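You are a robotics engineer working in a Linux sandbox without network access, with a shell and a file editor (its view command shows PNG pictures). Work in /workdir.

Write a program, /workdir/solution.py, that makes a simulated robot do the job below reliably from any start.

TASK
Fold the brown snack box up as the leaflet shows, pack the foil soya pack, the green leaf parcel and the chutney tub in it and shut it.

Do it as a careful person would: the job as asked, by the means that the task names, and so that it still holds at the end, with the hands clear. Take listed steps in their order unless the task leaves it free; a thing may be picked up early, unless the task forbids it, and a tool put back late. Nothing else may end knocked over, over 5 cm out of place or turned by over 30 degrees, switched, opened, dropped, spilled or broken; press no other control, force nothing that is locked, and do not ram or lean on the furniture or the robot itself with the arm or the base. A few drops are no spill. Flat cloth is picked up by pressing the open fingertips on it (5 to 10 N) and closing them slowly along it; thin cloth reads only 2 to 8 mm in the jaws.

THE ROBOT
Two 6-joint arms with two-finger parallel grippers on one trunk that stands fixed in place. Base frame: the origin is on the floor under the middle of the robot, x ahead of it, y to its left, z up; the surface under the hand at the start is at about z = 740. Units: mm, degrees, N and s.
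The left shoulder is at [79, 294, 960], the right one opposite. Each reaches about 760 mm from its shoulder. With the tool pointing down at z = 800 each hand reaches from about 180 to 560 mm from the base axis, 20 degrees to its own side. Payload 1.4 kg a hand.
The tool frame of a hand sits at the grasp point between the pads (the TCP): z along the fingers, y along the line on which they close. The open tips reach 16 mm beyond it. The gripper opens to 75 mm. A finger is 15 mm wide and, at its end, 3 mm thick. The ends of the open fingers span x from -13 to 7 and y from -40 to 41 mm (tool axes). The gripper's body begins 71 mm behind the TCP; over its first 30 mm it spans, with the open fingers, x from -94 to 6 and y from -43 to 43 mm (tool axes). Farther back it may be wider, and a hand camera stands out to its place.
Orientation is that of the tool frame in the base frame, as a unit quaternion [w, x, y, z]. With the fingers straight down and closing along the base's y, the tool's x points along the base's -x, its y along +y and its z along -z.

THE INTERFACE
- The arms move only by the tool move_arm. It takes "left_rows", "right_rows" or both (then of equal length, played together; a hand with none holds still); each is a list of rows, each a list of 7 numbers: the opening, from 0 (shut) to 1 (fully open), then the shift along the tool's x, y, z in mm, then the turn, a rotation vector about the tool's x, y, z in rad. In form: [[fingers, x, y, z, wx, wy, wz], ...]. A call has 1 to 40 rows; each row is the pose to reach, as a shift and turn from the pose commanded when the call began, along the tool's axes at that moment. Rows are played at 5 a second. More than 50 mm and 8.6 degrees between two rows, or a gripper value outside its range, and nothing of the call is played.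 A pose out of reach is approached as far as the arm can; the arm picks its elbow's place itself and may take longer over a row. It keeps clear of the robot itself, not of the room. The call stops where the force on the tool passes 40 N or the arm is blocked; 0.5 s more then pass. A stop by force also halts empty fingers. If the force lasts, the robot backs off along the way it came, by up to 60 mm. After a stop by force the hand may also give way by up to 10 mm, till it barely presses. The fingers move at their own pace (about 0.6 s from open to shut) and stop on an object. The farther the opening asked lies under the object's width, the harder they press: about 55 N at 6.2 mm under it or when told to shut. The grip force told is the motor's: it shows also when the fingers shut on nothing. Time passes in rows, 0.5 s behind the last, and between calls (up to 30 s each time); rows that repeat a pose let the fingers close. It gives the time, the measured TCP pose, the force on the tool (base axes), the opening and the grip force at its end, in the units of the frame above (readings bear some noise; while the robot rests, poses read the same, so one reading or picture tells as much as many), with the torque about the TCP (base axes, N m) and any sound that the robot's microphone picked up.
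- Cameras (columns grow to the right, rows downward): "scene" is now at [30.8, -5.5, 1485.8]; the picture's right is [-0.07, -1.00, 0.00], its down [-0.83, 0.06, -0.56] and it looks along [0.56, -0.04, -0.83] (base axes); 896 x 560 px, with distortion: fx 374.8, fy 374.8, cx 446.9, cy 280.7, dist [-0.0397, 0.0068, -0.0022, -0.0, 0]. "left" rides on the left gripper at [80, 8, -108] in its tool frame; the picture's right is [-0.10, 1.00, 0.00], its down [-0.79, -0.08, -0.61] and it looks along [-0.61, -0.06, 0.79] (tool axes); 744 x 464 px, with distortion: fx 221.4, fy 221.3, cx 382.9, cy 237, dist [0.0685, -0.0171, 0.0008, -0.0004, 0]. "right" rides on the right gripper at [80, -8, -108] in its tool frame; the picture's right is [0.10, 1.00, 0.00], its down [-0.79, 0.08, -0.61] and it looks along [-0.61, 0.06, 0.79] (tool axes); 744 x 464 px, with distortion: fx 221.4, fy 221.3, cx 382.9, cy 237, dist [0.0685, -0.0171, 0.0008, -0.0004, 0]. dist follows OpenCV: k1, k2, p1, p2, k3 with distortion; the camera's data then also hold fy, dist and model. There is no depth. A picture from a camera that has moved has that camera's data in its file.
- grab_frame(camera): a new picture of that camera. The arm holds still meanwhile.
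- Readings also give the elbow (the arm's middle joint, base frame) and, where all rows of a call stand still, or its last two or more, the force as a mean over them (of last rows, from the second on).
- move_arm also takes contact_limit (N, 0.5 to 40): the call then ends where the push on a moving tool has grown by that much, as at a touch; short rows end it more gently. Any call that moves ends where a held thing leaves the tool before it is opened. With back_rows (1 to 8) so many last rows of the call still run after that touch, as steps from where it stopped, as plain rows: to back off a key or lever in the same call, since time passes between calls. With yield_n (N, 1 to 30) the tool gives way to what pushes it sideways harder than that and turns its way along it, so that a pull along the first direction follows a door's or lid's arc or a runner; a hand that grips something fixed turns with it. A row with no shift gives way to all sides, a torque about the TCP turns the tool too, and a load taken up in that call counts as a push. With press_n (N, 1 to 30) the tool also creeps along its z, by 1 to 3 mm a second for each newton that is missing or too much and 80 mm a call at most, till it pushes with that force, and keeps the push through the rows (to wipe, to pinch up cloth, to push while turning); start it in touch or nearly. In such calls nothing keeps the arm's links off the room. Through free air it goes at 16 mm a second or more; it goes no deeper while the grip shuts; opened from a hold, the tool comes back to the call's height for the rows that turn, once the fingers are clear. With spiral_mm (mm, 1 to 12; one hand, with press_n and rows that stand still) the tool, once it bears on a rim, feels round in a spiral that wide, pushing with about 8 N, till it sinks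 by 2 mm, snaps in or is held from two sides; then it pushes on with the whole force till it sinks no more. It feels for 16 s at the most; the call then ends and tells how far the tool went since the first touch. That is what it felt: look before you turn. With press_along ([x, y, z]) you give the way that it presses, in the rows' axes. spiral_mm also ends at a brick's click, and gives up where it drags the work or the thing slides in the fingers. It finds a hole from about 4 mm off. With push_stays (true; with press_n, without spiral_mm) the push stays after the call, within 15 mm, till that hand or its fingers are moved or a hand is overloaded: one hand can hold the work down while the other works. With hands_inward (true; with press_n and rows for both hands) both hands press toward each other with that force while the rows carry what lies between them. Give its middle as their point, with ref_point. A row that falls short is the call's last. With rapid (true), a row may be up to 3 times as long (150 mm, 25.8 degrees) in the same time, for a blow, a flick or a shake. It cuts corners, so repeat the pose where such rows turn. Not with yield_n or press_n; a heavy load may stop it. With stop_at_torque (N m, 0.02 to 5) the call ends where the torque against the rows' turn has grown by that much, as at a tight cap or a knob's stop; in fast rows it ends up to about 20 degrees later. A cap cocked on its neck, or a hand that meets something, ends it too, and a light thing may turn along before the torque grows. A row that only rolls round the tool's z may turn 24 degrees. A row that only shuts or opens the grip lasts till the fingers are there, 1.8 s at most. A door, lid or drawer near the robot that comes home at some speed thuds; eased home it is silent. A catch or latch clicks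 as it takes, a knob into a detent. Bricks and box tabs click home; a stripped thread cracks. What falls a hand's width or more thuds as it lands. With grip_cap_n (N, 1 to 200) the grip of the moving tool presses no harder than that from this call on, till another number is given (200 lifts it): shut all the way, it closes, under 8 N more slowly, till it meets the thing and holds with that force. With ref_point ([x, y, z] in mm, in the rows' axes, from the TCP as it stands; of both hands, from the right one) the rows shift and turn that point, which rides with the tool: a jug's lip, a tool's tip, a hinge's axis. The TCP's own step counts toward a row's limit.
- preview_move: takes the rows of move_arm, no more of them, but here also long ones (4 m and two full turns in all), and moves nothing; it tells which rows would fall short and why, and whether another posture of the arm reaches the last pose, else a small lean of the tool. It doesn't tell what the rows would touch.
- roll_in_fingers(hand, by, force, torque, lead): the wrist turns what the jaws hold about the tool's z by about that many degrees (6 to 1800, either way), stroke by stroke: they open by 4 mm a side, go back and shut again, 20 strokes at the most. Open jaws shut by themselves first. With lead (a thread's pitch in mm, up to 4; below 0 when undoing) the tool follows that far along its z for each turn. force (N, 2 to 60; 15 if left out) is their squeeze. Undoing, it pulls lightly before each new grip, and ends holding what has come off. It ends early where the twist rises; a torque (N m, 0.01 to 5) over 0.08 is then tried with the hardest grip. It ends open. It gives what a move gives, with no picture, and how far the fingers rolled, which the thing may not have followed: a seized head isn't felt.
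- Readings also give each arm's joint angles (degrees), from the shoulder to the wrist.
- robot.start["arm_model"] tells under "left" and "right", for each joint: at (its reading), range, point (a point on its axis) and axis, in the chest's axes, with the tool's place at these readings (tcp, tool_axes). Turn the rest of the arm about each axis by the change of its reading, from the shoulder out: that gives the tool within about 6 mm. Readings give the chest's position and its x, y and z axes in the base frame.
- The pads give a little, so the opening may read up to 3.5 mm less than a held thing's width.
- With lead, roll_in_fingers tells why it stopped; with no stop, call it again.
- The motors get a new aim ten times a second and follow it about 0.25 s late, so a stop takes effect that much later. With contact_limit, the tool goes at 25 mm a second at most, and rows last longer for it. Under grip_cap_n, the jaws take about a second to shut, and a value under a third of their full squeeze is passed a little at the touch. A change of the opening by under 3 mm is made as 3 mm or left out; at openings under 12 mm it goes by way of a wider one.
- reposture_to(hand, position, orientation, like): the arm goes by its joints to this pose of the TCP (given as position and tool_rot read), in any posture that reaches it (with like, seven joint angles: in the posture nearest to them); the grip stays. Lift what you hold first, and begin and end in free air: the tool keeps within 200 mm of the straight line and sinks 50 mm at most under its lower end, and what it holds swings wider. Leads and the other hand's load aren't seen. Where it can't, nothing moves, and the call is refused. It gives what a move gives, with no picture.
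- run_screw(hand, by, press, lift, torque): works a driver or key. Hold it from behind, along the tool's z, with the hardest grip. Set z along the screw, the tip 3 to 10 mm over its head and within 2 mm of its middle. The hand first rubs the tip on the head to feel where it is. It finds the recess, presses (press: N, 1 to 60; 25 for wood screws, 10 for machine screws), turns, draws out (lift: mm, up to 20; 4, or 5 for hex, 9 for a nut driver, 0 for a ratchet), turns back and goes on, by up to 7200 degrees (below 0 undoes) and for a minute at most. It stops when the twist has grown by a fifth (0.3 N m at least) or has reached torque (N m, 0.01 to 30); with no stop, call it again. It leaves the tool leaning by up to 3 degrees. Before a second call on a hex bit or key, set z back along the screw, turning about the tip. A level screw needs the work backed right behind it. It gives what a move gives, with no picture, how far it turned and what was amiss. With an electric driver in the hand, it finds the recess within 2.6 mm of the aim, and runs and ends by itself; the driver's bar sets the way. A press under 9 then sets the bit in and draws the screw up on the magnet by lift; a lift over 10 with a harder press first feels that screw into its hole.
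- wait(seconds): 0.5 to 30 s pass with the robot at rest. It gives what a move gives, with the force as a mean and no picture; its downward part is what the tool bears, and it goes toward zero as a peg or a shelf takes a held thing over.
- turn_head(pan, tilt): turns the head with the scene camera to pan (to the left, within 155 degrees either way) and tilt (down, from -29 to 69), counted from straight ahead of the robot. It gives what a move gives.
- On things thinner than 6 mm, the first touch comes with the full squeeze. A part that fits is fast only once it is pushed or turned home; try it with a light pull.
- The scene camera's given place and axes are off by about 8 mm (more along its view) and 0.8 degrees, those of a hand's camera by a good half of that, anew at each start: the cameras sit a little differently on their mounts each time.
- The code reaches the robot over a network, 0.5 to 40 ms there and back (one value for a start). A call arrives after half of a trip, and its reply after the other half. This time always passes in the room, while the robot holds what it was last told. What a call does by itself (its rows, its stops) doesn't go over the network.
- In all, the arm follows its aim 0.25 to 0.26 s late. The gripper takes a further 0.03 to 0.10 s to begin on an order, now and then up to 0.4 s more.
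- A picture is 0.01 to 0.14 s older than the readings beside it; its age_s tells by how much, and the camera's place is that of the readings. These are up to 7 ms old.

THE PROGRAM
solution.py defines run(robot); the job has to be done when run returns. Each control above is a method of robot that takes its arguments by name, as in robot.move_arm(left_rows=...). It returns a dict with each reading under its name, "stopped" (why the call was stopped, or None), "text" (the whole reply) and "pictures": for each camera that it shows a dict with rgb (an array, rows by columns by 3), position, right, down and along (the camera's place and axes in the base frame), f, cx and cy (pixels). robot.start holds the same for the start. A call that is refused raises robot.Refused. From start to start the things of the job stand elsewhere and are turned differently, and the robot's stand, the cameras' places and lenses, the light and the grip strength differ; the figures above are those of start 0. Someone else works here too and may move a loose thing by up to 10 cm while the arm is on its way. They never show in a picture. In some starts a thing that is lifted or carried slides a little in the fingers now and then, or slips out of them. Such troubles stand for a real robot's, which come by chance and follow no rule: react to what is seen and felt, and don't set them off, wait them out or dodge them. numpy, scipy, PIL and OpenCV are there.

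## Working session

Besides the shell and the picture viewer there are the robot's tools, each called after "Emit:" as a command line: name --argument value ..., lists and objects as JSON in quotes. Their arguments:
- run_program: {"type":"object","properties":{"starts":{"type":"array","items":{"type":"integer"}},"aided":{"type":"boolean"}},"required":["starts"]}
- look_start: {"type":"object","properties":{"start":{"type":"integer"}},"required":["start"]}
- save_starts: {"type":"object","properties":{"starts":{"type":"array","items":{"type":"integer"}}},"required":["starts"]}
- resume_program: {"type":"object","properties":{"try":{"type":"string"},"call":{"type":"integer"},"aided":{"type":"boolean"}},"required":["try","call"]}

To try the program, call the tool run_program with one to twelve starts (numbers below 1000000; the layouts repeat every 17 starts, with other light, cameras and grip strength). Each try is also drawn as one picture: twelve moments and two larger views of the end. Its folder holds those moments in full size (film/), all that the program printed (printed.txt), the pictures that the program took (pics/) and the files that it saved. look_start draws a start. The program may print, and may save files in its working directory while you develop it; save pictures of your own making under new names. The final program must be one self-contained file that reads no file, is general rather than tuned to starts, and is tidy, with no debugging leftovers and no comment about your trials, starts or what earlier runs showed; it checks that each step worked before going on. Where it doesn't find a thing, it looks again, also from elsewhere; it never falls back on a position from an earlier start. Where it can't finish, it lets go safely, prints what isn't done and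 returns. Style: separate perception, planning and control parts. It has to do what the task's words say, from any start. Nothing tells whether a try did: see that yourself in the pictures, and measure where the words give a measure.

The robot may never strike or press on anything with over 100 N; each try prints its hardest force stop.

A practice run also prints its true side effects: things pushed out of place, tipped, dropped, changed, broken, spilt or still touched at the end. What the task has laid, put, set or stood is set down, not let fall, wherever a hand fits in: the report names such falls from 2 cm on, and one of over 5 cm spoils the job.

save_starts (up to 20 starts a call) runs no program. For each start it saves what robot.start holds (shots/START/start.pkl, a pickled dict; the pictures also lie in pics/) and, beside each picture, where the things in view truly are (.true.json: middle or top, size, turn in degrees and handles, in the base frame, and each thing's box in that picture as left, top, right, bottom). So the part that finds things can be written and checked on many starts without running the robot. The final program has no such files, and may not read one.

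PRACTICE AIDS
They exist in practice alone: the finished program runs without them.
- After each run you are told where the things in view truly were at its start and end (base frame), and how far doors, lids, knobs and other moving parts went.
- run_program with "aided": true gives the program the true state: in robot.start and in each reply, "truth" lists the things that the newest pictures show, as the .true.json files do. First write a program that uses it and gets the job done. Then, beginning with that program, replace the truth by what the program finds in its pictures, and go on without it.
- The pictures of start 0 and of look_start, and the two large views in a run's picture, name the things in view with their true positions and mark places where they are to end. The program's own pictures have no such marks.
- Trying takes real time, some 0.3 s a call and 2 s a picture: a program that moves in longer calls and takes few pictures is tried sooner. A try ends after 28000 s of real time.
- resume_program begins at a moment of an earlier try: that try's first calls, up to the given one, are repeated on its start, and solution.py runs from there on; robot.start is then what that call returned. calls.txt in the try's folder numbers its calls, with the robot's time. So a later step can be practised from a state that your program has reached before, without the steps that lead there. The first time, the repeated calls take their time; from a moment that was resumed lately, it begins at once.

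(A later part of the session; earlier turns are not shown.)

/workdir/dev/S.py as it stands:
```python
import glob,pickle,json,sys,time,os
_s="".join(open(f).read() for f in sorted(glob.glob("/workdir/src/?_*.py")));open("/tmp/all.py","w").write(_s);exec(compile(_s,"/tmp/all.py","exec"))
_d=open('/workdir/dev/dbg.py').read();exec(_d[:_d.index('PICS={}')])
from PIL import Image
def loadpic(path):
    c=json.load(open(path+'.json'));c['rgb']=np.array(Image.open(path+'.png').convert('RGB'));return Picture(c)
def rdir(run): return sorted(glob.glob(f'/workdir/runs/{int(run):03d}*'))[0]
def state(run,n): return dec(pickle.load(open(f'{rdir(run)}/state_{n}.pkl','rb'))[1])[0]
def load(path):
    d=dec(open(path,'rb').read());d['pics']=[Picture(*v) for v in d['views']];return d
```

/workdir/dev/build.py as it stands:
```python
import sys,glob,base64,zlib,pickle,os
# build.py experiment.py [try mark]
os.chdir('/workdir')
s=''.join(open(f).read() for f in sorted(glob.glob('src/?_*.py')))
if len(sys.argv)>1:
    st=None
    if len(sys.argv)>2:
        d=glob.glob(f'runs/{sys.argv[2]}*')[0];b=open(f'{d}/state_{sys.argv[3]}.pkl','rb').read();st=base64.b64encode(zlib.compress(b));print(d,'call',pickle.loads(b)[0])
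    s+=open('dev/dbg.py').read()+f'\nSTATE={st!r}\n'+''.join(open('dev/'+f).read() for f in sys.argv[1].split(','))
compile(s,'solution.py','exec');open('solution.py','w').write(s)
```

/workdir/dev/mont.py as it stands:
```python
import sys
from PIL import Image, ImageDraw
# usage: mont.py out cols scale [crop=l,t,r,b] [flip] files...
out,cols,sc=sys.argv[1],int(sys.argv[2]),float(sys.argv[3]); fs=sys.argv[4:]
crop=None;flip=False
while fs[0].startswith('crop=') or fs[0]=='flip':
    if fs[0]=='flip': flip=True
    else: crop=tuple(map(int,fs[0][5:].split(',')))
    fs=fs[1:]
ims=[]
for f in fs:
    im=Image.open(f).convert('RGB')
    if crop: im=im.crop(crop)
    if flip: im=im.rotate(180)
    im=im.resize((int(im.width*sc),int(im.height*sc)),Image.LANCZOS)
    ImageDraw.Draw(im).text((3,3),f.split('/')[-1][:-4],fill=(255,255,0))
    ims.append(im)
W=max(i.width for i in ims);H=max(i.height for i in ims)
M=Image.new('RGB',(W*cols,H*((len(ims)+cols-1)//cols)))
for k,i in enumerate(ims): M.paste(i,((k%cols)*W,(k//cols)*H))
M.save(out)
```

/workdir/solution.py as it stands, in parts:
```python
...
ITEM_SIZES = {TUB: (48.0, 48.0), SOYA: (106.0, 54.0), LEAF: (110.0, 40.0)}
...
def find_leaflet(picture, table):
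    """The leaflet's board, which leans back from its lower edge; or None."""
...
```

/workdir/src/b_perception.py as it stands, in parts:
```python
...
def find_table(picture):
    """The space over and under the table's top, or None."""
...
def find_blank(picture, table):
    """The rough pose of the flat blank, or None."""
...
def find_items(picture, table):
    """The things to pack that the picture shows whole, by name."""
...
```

```bash
cd /workdir; cat src/f_job.py
```

```text
# ======================================================================================
# The job
# ======================================================================================

STATION = (380, -50, -3)  # where the box is best worked on: x, y and turn
WALL_STATION = (420, -65, -25)
SQUARE = 83  # a crease counts as folded from this angle on
LEAST_CLEARANCE = -12.0


def guesses_for(name):
    """The angles that a crease, and those that bend along with it, may be found at."""
    if name == "front wall":
        return [dict(zip(FRONT_STRIP, (wall, 0.46 * curl, 0.54 * curl)))
                for wall, curl in product(range(0, 91, 10), range(0, 181, 20))]
    if name == "lid":
        return [{"back wall": wall, "lid": lid} for wall, lid in product(range(0, 91, 10), range(2, 93, 10))]
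    return [{name: angle} for angle in range(-48 if "ear" in name else 0, 115, 6)]


def repeat(step, until, tries, problem):
    """Do a step till what is seen afterwards shows that it has worked."""
    for _ in range(tries):
        if until():
            return
        step()
    if not until():
        raise Failed(problem)


class Job:
    def __init__(self, robot):
        self.robot = robot
        self.arms = Arms(robot)
        self.room = self.arms.room
        self.leaflet = None
        self.items = {}
        self.packed = {}
        self.wall_grips = 0  # since the front wall's tabs were last pressed home

    def angle(self, name):
        return self.room.box.angles[name]

    # ---- looking ----

    def turn_head(self, pan=0, tilt=60):
        self.arms.note(self.robot.turn_head(pan=pan, tilt=tilt))

    def look_around(self, find, what):
        """Turn the head this way and that till `find` gets something from its picture."""
        for pan, tilt in ((0, 60), (20, 55), (-20, 55), (40, 50)):
            self.turn_head(pan, tilt)
            found = find(self.arms.picture("scene"))
            if found:
                self.turn_head()
                return found
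        raise Failed(f"{what} is not to be seen")

    def survey(self, picture):
        """Find table, leaflet and blank, and correct the head camera's pose by the blank's known shape."""
        table = find_table(picture)
        rough = table and find_blank(picture, table)
        if not rough:
            return False
        blank = BoxTracker([picture]).track(Box(rough)).pose
        found = locate_camera(picture, blank.inverse() @ picture.camera, (8, 8, 8, 0.8, 0.8, 1.5), (10, 6, 4, 2, 2))
        if not found:
            return False
        self.arms.head_error = self.arms.head_error @ picture.camera.inverse() @ blank @ found[0]
        picture.camera = blank @ found[0]
        self.room.box, self.room.table = Box(blank), find_table(picture)
        self.note_things(picture)
        return True

    def is_inside(self, item):
        on_base = np.abs(self.room.box.pose.inverse()(item.foot.p)[:2]).max() < 80
        return on_base and min(map(self.angle, SIDES)) > SQUARE

    def note_things(self, picture):
        box = self.room.box
        self.items = find_items(picture, self.room.table)
        self.leaflet = self.leaflet or find_leaflet(picture, self.room.table)
        loose = {name: item for name, item in self.items.items() if not self.is_inside(item)}
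        self.room.things = {**loose, "leaflet": self.leaflet} if self.leaflet else loose
        marks = {"box": box.landmarks, **{name: item.landmarks for name, item in loose.items()}}
        self.arms.watch({name: points[~picture.shows("table", points)] for name, points in marks.items()})

    def look(self, *creases):
        """With the hands out of the way, measure the box's pose, these creases and the places of the things."""
        self.arms.park()
        if self.angle("back wall") > 5:  # the open lid sinks slowly
            creases = dict.fromkeys(("lid" if self.angle("lid") or "lid" in creases else "back wall", *creases))
        pictures = [self.arms.picture(camera) for camera in ("scene", *HANDS)]
        tracker = BoxTracker(pictures)
        self.room.box = tracker.track(self.room.box, [guesses_for(name) for name in creases])
        if self.arms.clicked(2) and tracker.shows_front_wall_open(self.room.box):
            self.room.box, self.arms.clicks = tracker.track(self.room.box, [guesses_for("front wall")]), 0
        self.note_things(pictures[0])

    def item(self, name):
        if name not in self.items:
            self.items[name] = self.look_around(lambda picture: find_items(picture, self.room.table).get(name),
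                                                "the " + name)
        return self.items[name]

    def calibrate(self, hand):
        """Learn where a hand truly is from its own camera's views of the blank, if that lay still meanwhile."""
        arm, calibration, blank = self.arms[hand], self.arms[hand].calibration, self.room.box.pose
        shots = []
        for aim in [*plan_views(self.room, hand, 10), PARKING[hand]]:
            self.arms.reach(hand, aim)
            arm.learn_friction()
            shots.append((arm.q, self.arms.picture(hand)))
        self.look_around(self.survey, "the flat box")
        if np.abs(blank.step_to(self.room.box.pose)).max() < 2:
            calibration.mount = locate_mount([picture for _, picture in shots], calibration.mount)
            for q, picture in shots:
                found = locate_camera(picture, blank.inverse() @ calibration.camera(q))
                if found:
                    calibration.add_view(q, blank @ found[0], found[1])
        self.arms.jump(hand, PARKING[hand])

    # ---- planning and doing one manoeuvre ----

    def holds(self):
        """The walls by which the box can be slid."""
        if self.arms.clicked(2):
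            return {"wall": "front wall", "hand": "left", "yaw": -90}
        walls = tuple(name for name in SIDES if self.angle(name) > 50)
        return {"wall": walls} if walls else {}

    def carry_out(self, plan, creases=()):
        if plan.clearance < LEAST_CLEARANCE:
            raise Failed("there is no room to " + plan.manoeuvre.__name__.replace("_", " "))
        self.wall_grips += self.arms.clicked(2) and plan.manoeuvre in (slide, raise_back_wall, fold_lid_panel)
        try:
            plan.run(self.arms)
            self.room.box = plan.outcome
            self.arms.park()
        except (Interrupted, self.robot.Refused):
            self.arms.back_out()
        self.look(*creases)

    def perform(self, manoeuvre, creases=(), near=STATION, least_gain=8, **options):
        """Carry out a manoeuvre, after sliding the box if there is more room elsewhere, and look at the outcome."""
        plan, elsewhere = find_plan(self.room, manoeuvre, **options), None
        for gain in (least_gain, 16, 25, 40):
            if plan.penalty < gain:
                break
            holds = self.holds()
            places = station(*near) if holds else {**station(*near), "box_yaw": self.room.box.pose.yaw}
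            elsewhere = find_plan(self.room, manoeuvre, holds and elsewhere, **options, **places)
            if elsewhere.penalty > plan.penalty - gain:
                break
            move = find_plan(self.room, slide if holds else drag, goal=elsewhere.box.pose, **holds)
            if move.clearance < LEAST_CLEARANCE:
                break
            self.carry_out(move, [name for name in SIDES if name == move.settings.get("wall")])
            plan = find_plan(self.room, manoeuvre, elsewhere, **options)
        self.carry_out(plan, creases)

    # ---- the steps ----

    def get_ready(self):
        for hand in HANDS:
            self.arms.jump(hand, PARKING[hand])
        self.look_around(self.survey, "the flat box")
        for hand in HANDS:
            repeat(lambda: self.calibrate(hand), lambda: len(self.arms[hand].calibration.views) >= 6, 3,
                   f"the {hand} hand's camera does not see the box well")

    def is_handy(self, name, room):
        """Whether the left hand can pick a thing up from above."""
        item, yaws = self.item(name), tuple(range(0, 360, 45 if name == TUB else 180))
        return find_plan(room, pick_up, item=item, hand="left", yaw=yaws, lean=Near(0, -15, 15, 0)).clearance > 0

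    def lies_ready(self, name):
        """Whether a thing is out of the box's way, in full view and in reach."""
        item = self.item(name)
        return (item.foot.p[0] > 272 and WORK_ZONE.distances(item.outline).min() > -16
                and self.is_handy(name, self.room.without(ITEM_SIZES)))

    def bring_near(self, name):
        item = self.item(name)
        edge = self.room.table.outline[:, 1].max()
        plan = find_plan(self.room, set_aside, room=self.room, item=item,
                         y=Near(min(max(item.foot.p[1], 260), edge - 30), 190, 430, 0.02))
        if plan.clearance < 0:
            raking = find_plan(self.room, rake, room=self.room, item=item)
            plan = raking if raking.clearance > plan.clearance else plan
        self.carry_out(plan)

    def clear_work_zone(self):
        for name in sorted(ITEM_SIZES, key=lambda name: np.linalg.norm(self.item(name).foot.p - arm_root("left"))):
            for _ in range(10):
                if self.lies_ready(name):
                    break
                self.bring_near(name)

    def raise_side(self, name, dip=3, squeeze=13, least_gain=8):
        if self.angle(name) < 56:
            self.perform(pry, carried_by([name]), least_gain=least_gain, name=name, dip=dip, squeeze=squeeze)
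        else:
            self.perform(crease_over, carried_by([name]), name=name)

    def raise_sides(self):
        for name in sorted(SIDES, key=lambda name: find_plan(self.room, pry, name=name).penalty):
            ways = cycle([(3, 13, 8), (2.5, 16, 8), (4, 10, 8), (2, 13, 3), (3.5, 16, 3)])
            repeat(lambda: self.raise_side(name, *next(ways)), lambda: self.angle(name) > SQUARE - 5, 18,
                   f"the {name} does not stay up")
        for name in SIDES:
            if self.angle(name) < SQUARE + 2:  # its ear would stand too high for the front wall to roll over
                self.raise_side(name)

    def fold_ears(self):
        for end, spot in (("front", Near(-230, -290, -170, 0.03)), ("back", Near(170, 20, 185, 0.03))):
            for name in (f"left {end} ear", f"right {end} ear"):
                repeat(lambda: self.perform(fold_ear, [name], name=name, spot=spot), lambda: self.angle(name) > SQUARE, 4,
                       f"the {name} does not stay in")

    def lock_front_wall(self):
        repeat(lambda: self.perform(roll_front_wall, ["front wall"], WALL_STATION),
               lambda: self.arms.clicked(2) and self.angle("front wall") > 75, 5, "the front wall does not lock")
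        self.room.box = self.room.box.folded({**ROLLED, **dict.fromkeys(SIDES, 90)})

    def keep_front_wall_locked(self, allowed_grips=1):
        self.lock_front_wall()
        if self.wall_grips > allowed_grips:
            plan = find_plan(self.room, press_tabs)
            if plan.clearance > 0:
                self.carry_out(plan)
                self.wall_grips = 0
                self.lock_front_wall()

    def bend_back_wall(self, leeway):
        self.perform(raise_back_wall, ["back wall"], WALL_STATION, leeway=Near(leeway, 0, leeway, 0.8))
        self.keep_front_wall_locked()

    def raise_back_wall(self):
        leeways = iter((32, 45, 60, 60))
        repeat(lambda: self.bend_back_wall(next(leeways)), lambda: self.angle("back wall") > 14, 4,
               "the back wall does not come up")

    def fold_lid_panel(self, name):
        near, tilt, along, lead, swing, turn = {
            "left wing": ((397, 24, -26), Near(62, -35, 95, 0.02), Near(-30, -40, -15, 0.3), 26, 27, 0),
            "right wing": ((383, -16, 25), Near(-23, -95, 35, 0.02), Near(30, 15, 40, 0.3), 18, -8, -43),
            "flap": ((405, 0, 8), Near(12, -35, 35, 0.05), Near(-16, -40, 40, 0.03), 18, 0, 10)}[name]
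        peak, seconds = (Near(120, 114, 120, 1.0), 0.5) if name == "flap" else (Near(156, 140, 156, 1.2), 25)
        self.perform(fold_lid_panel, [name], near, name=name, tilt=tilt, along=along, peak=peak,
                     seconds=seconds, lead=Near(lead, 0, 34, 0.05), swing=Near(swing, -15, 45, 0.05),
                     turn=Near(turn, -50, 50, 0.05))
        self.keep_front_wall_locked()

    def fold_lid_panels(self):
        for name, angle in (("left wing", SQUARE), ("right wing", SQUARE), ("flap", 50)):
            repeat(lambda: self.fold_lid_panel(name), lambda: self.angle(name) > angle, 4,
                   f"the {name} does not stay in")

    def is_packed(self, name):
        """Whether a thing lies in the box, clear of where wings and flap come down. There it may be out of sight."""
        if name in self.items or not self.packed.get(name):
            u, v, _ = self.room.box.pose.inverse()(self.item(name).outline).T
            self.packed[name] = np.abs(u).max() < 84 and v.max() < 80 and v.min() > -92
        return self.packed[name]

    def pack_next(self, clearance):
        """Pack a thing for which there is so much room. If there is none, move the box or a thing."""
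        self.keep_front_wall_locked()
        waiting = [self.item(name) for name in SLOTS if not self.is_packed(name)]
        for item in waiting:
            plan = find_plan(self.room, pack, item=item)
            if plan.clearance > clearance or self.is_inside(item):
                return self.carry_out(plan)
        for item in waiting[:1]:
            if find_plan(self.room, pack, item=item, **station(*STATION)).clearance > clearance + 4:
                self.perform(pack, item=item)
            else:
                self.bring_near(item.name)

    def pack_items(self):
        clearances = iter(np.linspace(-2, LEAST_CLEARANCE, 14))
        repeat(lambda: self.pack_next(next(clearances)), lambda: all(map(self.is_packed, SLOTS)), 14,
               "not all things get into the box")

    def shut_lid(self):
        self.keep_front_wall_locked(allowed_grips=0)
        self.perform(shut_lid, ["lid"], (384, -70, 0))
        if self.angle("back wall") + self.angle("lid") < 75:
            self.look("left wing", "right wing", "flap")
            for name, angle in (("left wing", 89), ("right wing", 89), ("flap", 42)):
                if self.angle(name) < angle:
                    self.fold_lid_panel(name)

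    def shut_box(self):
        repeat(self.shut_lid, lambda: self.angle("back wall") + self.angle("lid") > 176, 4, "the lid does not stay shut")

    def steps(self):
        return [("finding the box", self.get_ready), ("making room", self.clear_work_zone),
                ("raising the sides", self.raise_sides), ("folding the ears in", self.fold_ears),
                ("locking the front wall", self.lock_front_wall), ("raising the back wall", self.raise_back_wall),
                ("folding the lid's wings and flap", self.fold_lid_panels), ("packing", self.pack_items),
                ("shutting the lid", self.shut_box)]


def run(robot):
    job = Job(robot)
    steps = job.steps()
    for index, (_, step) in enumerate(steps):
        try:
            step()
        except (Failed, robot.Refused) as problem:
            with suppress(Failed, robot.Refused):
                job.arms.back_out()
                job.arms.park()
            print(f"Stopped: {problem}. Not done: {', '.join(name for name, _ in steps[index:])}.")
            return
    print("The box is folded, packed and shut.")
```

```bash
cd /workdir/dev; sed -n 225,280p ../src/b_perception.py; cat > /tmp/a.py <<'EOF'
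from S import *
import glob
for f in sorted(glob.glob('/workdir/runs/102_start213/pics/*scene.png')):
    p=loadpic(f[:-4]);t=find_table(p)
    if not t: print(f,None);continue
    print(f[-14:],{k:np.round(v.foot.p) for k,v in find_items(p,t).items()},find_blank(p,t) is not None)
EOF
OMP_NUM_THREADS=1 python - </tmp/a.py; ls ../shots/1000 ../shots/1000/pics; cat ../shots/1000/pics/*scene.true.json | head -60
```

```text
    """The pose (x along its length), length and width of the least rectangle round an outline."""
    middle, (first, second), yaw = cv2.minAreaRect(outline)
    return on_table(*middle, wrap(yaw + 90 * (first < second), 180)), max(first, second), min(first, second)


def find_table(picture):
    """The space over and under the table's top, or None."""
    view = TopView(picture)
    patches = [patch for patch in view.outlines(view.cleaned(view.mask("table"), 0, 15)) if cv2.contourArea(patch) > 3e4]
    if not patches:
        return None
    pose, length, width = enclosing_rectangle(np.vstack(patches))
    return Block(pose, (length, width, 1000))


def find_leaflet(picture, table):
    """The leaflet's board, which leans back from its lower edge; or None."""
    view = TopView(picture)
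    patches = view.outlines(view.cleaned(view.mask("pale") & (table.distances(view.points) < 0), 12, 0))
    if not patches or cv2.contourArea(patches[0]) < 1e4:
        return None
    hull = cv2.approxPolyDP(cv2.convexHull(patches[0]), 5, True)[:, 0]
    left, right = max(zip(hull, np.roll(hull, -1, 0)), key=lambda edge: edge[0][1] - edge[1][1])
    board = on_table(*(left + right) / 2, atan2(*(left - right)[::-1]) - 90) @ Pose(R=rotation(Y, 30))
    doubt = abs(np.linalg.norm(left - right) - LEAFLET_WIDTH)  # either end may have been missed by so much
    return Block(board @ Pose((70, 0, 150)), (150, LEAFLET_WIDTH + doubt + 14, 320))


def find_blank(picture, table):
    """The rough pose of the flat blank, or None."""
    view = TopView(picture)
    patches = view.outlines(view.cleaned(view.mask("card") & (table.distances(view.points) < 5), 12, 20))
    if not patches or cv2.contourArea(patches[0]) < 8e4:
        return None
    middle, _, _ = enclosing_rectangle(patches[0])
    return on_table(*middle.p[:2], wrap(middle.yaw - 90, 180)) @ Pose(-(INNER_END + FLAP_END) / 2 * Y)


def find_items(picture, table):
    """The things to pack that the picture shows whole, by name."""
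    tops, middles = TopView(picture, ITEM_HEIGHT - 2), TopView(picture, ITEM_HEIGHT / 2)
    red = tops.mask("red")
    lid = tops.cleaned(red, 0, 22)
    label = (tops.mask("pale") | red) & (cv2.dilate(lid.astype(np.uint8), disc(5)) == 0)
    masks = {TUB: lid, SOYA: tops.cleaned(label, 10, 12), LEAF: middles.cleaned(middles.mask("leaf"), 12, 12)}
    items = {}
    for name, mask in masks.items():
        for pose, *size in map(enclosing_rectangle, tops.outlines(mask)):
            if np.abs(np.subtract(size, ITEM_SIZES[name])).max() < 20 and table.distances(pose.p) < 0:
                items.setdefault(name, Item(name, on_table(*pose.p[:2], 0) if name == TUB else pose))
    return items


class BoxView:
    """Compares a model of the box with one picture."""

/000_scene.png {'chutney tub': array([546.,  35., 740.]), 'foil soya pack': array([324., 156., 740.])} True
/004_scene.png {'chutney tub': array([546.,  34., 740.]), 'foil soya pack': array([324., 156., 740.]), 'green leaf parcel': array([471., 150., 740.])} True
/035_scene.png {'chutney tub': array([546.,  34., 740.]), 'foil soya pack': array([324., 156., 740.]), 'green leaf parcel': array([471., 150., 740.])} True
/066_scene.png {'chutney tub': array([546.,  34., 740.]), 'foil soya pack': array([324., 156., 740.]), 'green leaf parcel': array([471., 150., 740.])} True
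/070_scene.png {'chutney tub': array([546.,  34., 740.]), 'foil soya pack': array([324., 156., 740.]), 'green leaf parcel': array([471., 150., 740.])} True
/072_scene.png {'chutney tub': array([547.,  34., 740.]), 'foil soya pack': array([326., 155., 740.]), 'green leaf parcel': array([472., 149., 740.])} True
/074_scene.png {'chutney tub': array([546.,  36., 740.]), 'foil soya pack': array([324., 156., 740.]), 'green leaf parcel': array([471., 150., 740.])} True
/076_scene.png {'chutney tub': array([548.,  34., 740.]), 'foil soya pack': array([326., 155., 740.]), 'green leaf parcel': array([473., 148., 740.])} True
../shots/1000:
pics
start.pkl

../shots/1000/pics:
000_left.json
000_left.png
000_left.true.json
000_right.json
000_right.png
000_right.true.json
000_scene.json
000_scene.png
000_scene.true.json
{"time_s": 0.0, "things": [{"name": "brown snack box", "centre": [436.0, -66.0, 741.0], "size": [173.0, 183.0, 3.0], "yaw": -179.0, "tilt": 0, "foot_top_z": [740.0, 743.0], "box": [424, 273, 509, 340]}, {"name": "foil soya pack", "centre": [714.0, 96.0, 750.0], "size": [106.0, 54.0, 21.0], "yaw": -94.0, "tilt": 0, "foot_top_z": [740.0, 761.0], "box": [377, 205, 418, 224]}, {"name": "brown snack box inside", "top": [436.0, -67.0, 743.0], "size": [146.0, 146.0], "yaw": -179.0}, {"name": "green leaf parcel", "centre": [485.0, 243.0, 750.0], "size": [110.0, 40.0, 21.0], "yaw": -139.0, "tilt": 0, "foot_top_z": [740.0, 761.0], "box": [325, 284, 354, 308]}, {"name": "chutney tub", "centre": [588.0, 93.0, 750.0], "size": [48.0, 48.0, 21.0], "yaw": -145.0, "tilt": 0, "foot_top_z": [740.0, 761.0], "box": [388, 241, 407, 260]}, {"name": "brown snack box right side", "centre": [323.0, -68.0, 741.0], "moves": "turns", "axis": [-0.03, 1.0, 0.0], "pivot": [350.0, -68.0, 741.0], "now":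 0.0, "shut_open": [90.0, 0.0], "box": [429, 335, 512, 363]}, {"name": "brown snack box right front ear", "centre": [320.0, 49.0, 741.0], "handles": [[324.0, 72.0, 741.0]], "moves": "turns", "axis": [1.0, 0.03, 0.0], "pivot": [320.0, 20.0, 741.0], "now": -0.0, "shut_open": [90.0, 0.0], "box": [402, 341, 430, 363]}, {"name": "brown snack box inner wall", "centre": [432.0, 112.0, 741.0], "handles": [[431.0, 130.0, 741.0]], "moves": "turns", "axis": [1.0, 0.03, 0.0], "pivot": [432.0, 86.0, 741.0], "now": -0.0, "shut_open": [90.0, 0.0], "box": [376, 276, 401, 341]}, {"name": "brown snack box wall top", "centre": [432.0, 83.0, 741.0], "moves": "turns", "axis": [1.0, 0.03, 0.0], "pivot": [432.0, 79.0, 741.0], "now": -0.0, "shut_open": [90.0, 0.0], "box": [400, 276, 403, 341]}, {"name": "brown snack box right back ear", "centre": [326.0, -186.0, 741.0], "handles": [[331.0, -209.0, 741.0]], "moves": "turns", "axis": [-1.0, -0.03, 0.0], "pivot": [325.0, -157.0, 741.0], "now": 0.0, "shut_open": [90.0, 0.0], "box": [515, 333, 538, 355]}, {"name": "brown snack box front wall", "centre": [433.0, 53.0, 741.0], "moves": "turns", "axis": [1.0, 0.03, 0.0], "pivot": [434.0, 26.0, 741.0], "now": -0.0, "shut_open": [90.0, 0.0], "box": [402, 274, 427, 342]}, {"name": "brown snack box back wall", "centre": [439.0, -184.0, 741.0], "moves": "turns", "axis": [-1.0, -0.03, 0.0], "pivot": [439.0, -157.0, 741.0], "now": -0.0, "shut_open": [90.0, 0.0], "box": [509, 311, 533, 334]}, {"name": "brown snack box right lid wing", "centre": [340.0, -303.0, 741.0], "handles": [[324.0, -316.0, 741.0]], "moves": "turns", "axis": [-0.03, 1.0, 0.0], "pivot": [360.0, -299.0, 741.0], "now": 0.0, "shut_open": [90.0, 0.0], "box": [535, 325, 604, 347]}, {"name": "brown snack box left front ear", "centre": [546.0, 55.0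, 741.0], "handles": [[535.0, 77.0, 741.0]], "moves": "turns", "axis": [1.0, 0.03, 0.0], "pivot": [548.0, 26.0, 741.0], "now": -0.0, "shut_open": [90.0, 0.0], "box": [401, 257, 425, 276]}, {"name": "brown snack box left side", "centre": [549.0, -63.0, 741.0], "moves": "turns", "axis": [0.03, -1.0, 0.0], "pivot": [523.0, -63.0, 741.0], "now": 0.0, "shut_open": [90.0, 0.0], "box": [424, 256, 439, 274]}, {"name": "brown snack box lid", "centre": [442.0, -297.0, 741.0], "moves": "turns", "axis": [-1.0, -0.03, 0.0], "pivot": [440.0, -210.0, 741.0], "now": 0.0, "shut_open": [90.0, 0.0], "box": [525, 265, 606, 330]}]}
```

```bash
cd /workdir/dev; cat > /tmp/a.py <<'EOF'
from S import *
import glob
miss={};errs=[];n=0
for s in range(1000,1100):
    f=f'/workdir/shots/{s}/pics/000_scene'
    if not os.path.exists(f+'.png'): continue
    p=loadpic(f);t=find_table(p);n+=1
    tr={x['name']:x for x in json.load(open(f+'.true.json'))['things']}
    if not t: print(s,'no table');continue
    if find_blank(p,t) is None: miss.setdefault((s%17,'blank'),[]).append(s)
    if find_leaflet(p,t) is None: miss.setdefault((s%17,'leaflet'),[]).append(s)
    it=find_items(p,t)
    for k in ITEM_SIZES:
        if k not in tr: continue
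        if k not in it: miss.setdefault((s%17,k),[]).append(s)
        else:
            e=np.linalg.norm(it[k].foot.p[:2]-tr[k]['centre'][:2]);errs.append(e)
            if e>30: print(s,k,e)
print(n,np.percentile(errs,[50,90,100]))
for k in sorted(miss): print(k,miss[k])
EOF
OMP_NUM_THREADS=1 python - </tmp/a.py; python build.py; wc -l ../solution.py; awk 'length>125' ../solution.py | wc -l
```

```text
1003 foil soya pack 646.778165562935
1017 chutney tub 35.4400902933387
1017 foil soya pack 37.46466356903542
1038 foil soya pack 32.12478159856578
1038 green leaf parcel 36.556388007445904
1056 foil soya pack 630.2107742341327
100 [ 11.   20.9 646.8]
(0, 'blank') [1003, 1037, 1088]
(0, 'green leaf parcel') [1003, 1020, 1037, 1054, 1071, 1088]
(1, 'chutney tub') [1021, 1038]
(2, 'blank') [1039, 1056, 1073, 1090]
(2, 'green leaf parcel') [1039]
(3, 'blank') [1006, 1057, 1074, 1091]
(3, 'green leaf parcel') [1006, 1023, 1040, 1057, 1074, 1091]
(5, 'foil soya pack') [1025, 1042, 1059]
(5, 'green leaf parcel') [1025, 1042, 1059]
(6, 'green leaf parcel') [1026, 1043, 1094]
(7, 'green leaf parcel') [1027, 1044]
(8, 'blank') [1096]
(9, 'green leaf parcel') [1012]
(10, 'green leaf parcel') [1030, 1064]
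(11, 'blank') [1031, 1048, 1082]
(11, 'chutney tub') [1031]
(11, 'foil soya pack') [1031, 1099]
(12, 'blank') [1015, 1032, 1049]
(12, 'green leaf parcel') [1015, 1049, 1066, 1083]
(13, 'chutney tub') [1084]
(14, 'blank') [1000]
(14, 'green leaf parcel') [1000, 1017]
(15, 'blank') [1018, 1035, 1052, 1069, 1086]
(15, 'foil soya pack') [1001, 1018, 1035, 1052, 1069, 1086]
(16, 'foil soya pack') [1019, 1053, 1087]
2213 ../solution.py
0
```

```bash
cd /workdir/dev; cat > /tmp/a.py <<'EOF'
from S import *
for s in (1003,1056):
    f=f'/workdir/shots/{s}/pics/000_scene'
    p=loadpic(f);t=find_table(p)
    print({k:np.round(v.foot.p) for k,v in find_items(p,t).items()})
    print({x['name']:x['centre'] for x in json.load(open(f+'.true.json'))['things'] if x['name'] in ITEM_SIZES})
EOF
OMP_NUM_THREADS=1 python - </tmp/a.py; python mont.py /tmp/m.png 2 0.8 ../shots/1003/pics/000_scene.png ../shots/1056/pics/000_scene.png ../runs/102_start204/pics/004_scene.png ../runs/102_start206/pics/004_scene.png
```

```text
{'chutney tub': array([653., 141., 740.]), 'foil soya pack': array([ 902., -227.,  740.])}
{'foil soya pack': [407.0, 190.0, 750.0], 'green leaf parcel': [540.0, 312.0, 750.0], 'chutney tub': [661.0, 146.0, 750.0]}
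{'chutney tub': array([349., 116., 740.]), 'foil soya pack': array([905., -81., 740.]), 'green leaf parcel': array([542., 193., 740.])}
{'foil soya pack': [368.0, 249.0, 750.0], 'green leaf parcel': [537.0, 201.0, 750.0], 'chutney tub': [346.0, 126.0, 750.0]}
```

View /tmp/m.png

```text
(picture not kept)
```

```bash
cd /workdir/dev; sed -n 195,224p ../src/b_perception.py; sed -n 36,70p ../src/b_perception.py; cat > /tmp/a.py <<'EOF'
from S import *
import glob
seen={}
for f in sorted(glob.glob('/workdir/runs/*_start*/pics/004_scene.png')):
    seen[int(f.split('_start')[1].split('/')[0])]=f
print(len(seen))
xs=[]
for s,f in sorted(seen.items()):
    p=loadpic(f[:-4]);t=find_table(p)
    if not t: print(f,'no table');continue
    it=find_items(p,t)
    xs+= [v.foot.p[0] for v in it.values()]
    if len(it)<3 or max(v.foot.p[0] for v in it.values())>780 or find_blank(p,t) is None or find_leaflet(p,t) is None:
        print(f,{k:np.round(v.foot.p) for k,v in it.items()},find_blank(p,t) is not None,find_leaflet(p,t) is not None)
print(np.sort(xs)[-10:])
EOF
OMP_NUM_THREADS=1 timeout 550 python - </tmp/a.py
```

```text
def contours(mask):
    """The outlines of a mask's patches, the largest first."""
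    found = cv2.findContours(mask.astype(np.uint8), cv2.RETR_EXTERNAL, cv2.CHAIN_APPROX_NONE)[0]
    return sorted(found, key=cv2.contourArea, reverse=True)


class TopView:
    """A picture as seen from straight above, for things at one height over the table."""

    STEP, CORNER = 1.5, np.array([100.0, -850.0])

    def __init__(self, picture, height=0.0):
        self.picture = picture
        cells = np.stack(np.meshgrid(np.arange(560), np.arange(1000)), -1)
        self.points = np.insert(self.CORNER + self.STEP * cells, 2, TABLE_Z + height, axis=-1)

    def mask(self, colour):
        return self.picture.shows(colour, self.points)

    def cleaned(self, mask, widest_gap, least_width):
        mask = cv2.morphologyEx(mask.astype(np.uint8), cv2.MORPH_CLOSE, disc(widest_gap / self.STEP))
        return cv2.morphologyEx(mask, cv2.MORPH_OPEN, disc(least_width / self.STEP)) > 0

    def outlines(self, mask):
        return [np.float32(self.CORNER + self.STEP * contour[:, 0]) for contour in contours(mask)]


def enclosing_rectangle(outline):
                "bare table": cv2.erode(table.astype(np.uint8), disc(7))}

    def shows(self, colour, points):
        """Whether the picture has this colour at each point."""
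        return sample(self.masks[colour].astype(np.float32), self.project(points)) > 0.5

    def hide(self, centres, radii):
        """Note that nothing can be seen behind these balls."""
        sizes = radii * self.focal[0] / np.maximum(self.camera.inverse()(centres)[:, 2], 100)
        for pixel, size in zip(self.project(centres), sizes):
            cv2.circle(self.unhidden, np.int32(pixel).tolist(), int(size), 0, -1)

    def project(self, points, camera=None):
        """The pixels of points; those that are not in front of the camera land far outside."""
        local = (camera or self.camera).inverse()(points)
        in_front = local[..., 2] > 0.42 * np.linalg.norm(local, axis=-1)
        depth = np.where(in_front, local[..., 2], np.inf)
        x, y = local[..., 0] / depth, local[..., 1] / depth
        k1, k2, p1, p2, k3 = self.dist
        r2 = x * x + y * y
        scale = 1 + r2 * (k1 + r2 * (k2 + r2 * k3))
        bent = np.stack([x * scale + 2 * p1 * x * y + p2 * (r2 + 2 * x * x),
                         y * scale + p1 * (r2 + 2 * y * y) + 2 * p2 * x * y], -1)
        return np.where(in_front[..., None], bent * self.focal + self.centre, -1000.0)

    def image_normals(self, points, along, outward, camera=None):
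        """Pixels of edge points, and the directions in the picture that lead out across the edge."""
        pixels, ahead, beside = self.project([points, points + along, points + outward], camera)
        tangent, normal = unit(ahead - pixels), beside - pixels
        return pixels, unit(normal - tangent * dot(normal, tangent))


def sample(image, pixels, order=1):
    return map_coordinates(image, [pixels[..., 1], pixels[..., 0]], order=order, cval=0)

108
[682.  682.2 684.2 689.1 698.8 699.2 709.5 711.9 716.1 728.9]
```

```bash
cd /workdir/dev; cat > /tmp/a.py <<'EOF'
from S import *
import glob
k=int(os.environ['K'])
n=0
for d in sorted(glob.glob('/workdir/runs/10[12]_start*')+glob.glob('/workdir/runs/096_start*'))[k::2]:
    fs=sorted(glob.glob(d+'/pics/*_scene.png'))
    if len(fs)<10: continue
    t=find_table(loadpic(fs[1][:-4]))
    for f in fs[-9:]:
        p=loadpic(f[:-4]);it=find_items(p,t);n+=1
        if it and max(v.foot.p[0] for v in it.values())>740: print(f,{k:np.round(v.foot.p) for k,v in it.items()},flush=True)
print(n)
EOF
(K=0 OMP_NUM_THREADS=1 timeout 550 python - </tmp/a.py &  K=1 OMP_NUM_THREADS=1 timeout 550 python - </tmp/a.py; wait); python mont.py /tmp/m.png 4 0.5 ../runs/102_start2*/film/11_*.png; ls ../runs/102_start204/film
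```

```text
153
162
00_0s.png
01_321s.png
02_535s.png
03_809s.png
04_1025s.png
05_1150s.png
06_1223s.png
07_1312s.png
08_1391s.png
09_1461s.png
10_1483s.png
11_1553s.png
```

View /tmp/m.png

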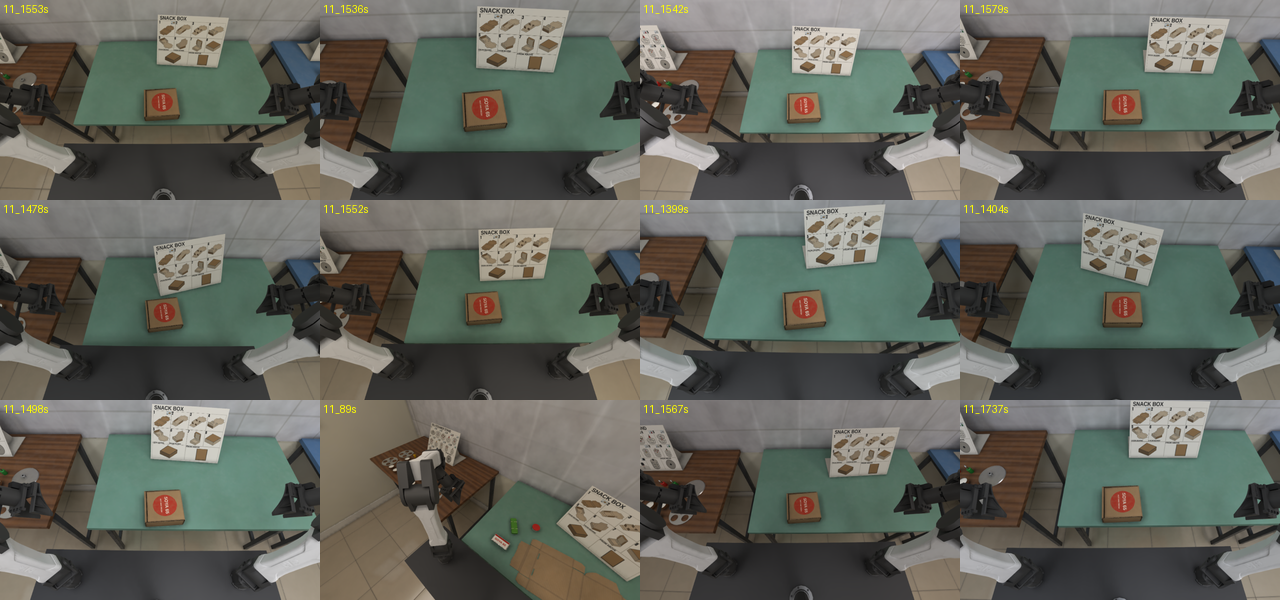

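```bash
cd /workdir/dev; python build.py; cp ../solution.py solution_103.py; grep -c "truth\|pickle\|open(" ../solution.py; grep -n "truth\|pickle\| open(" ../solution.py
```

```text
2
```

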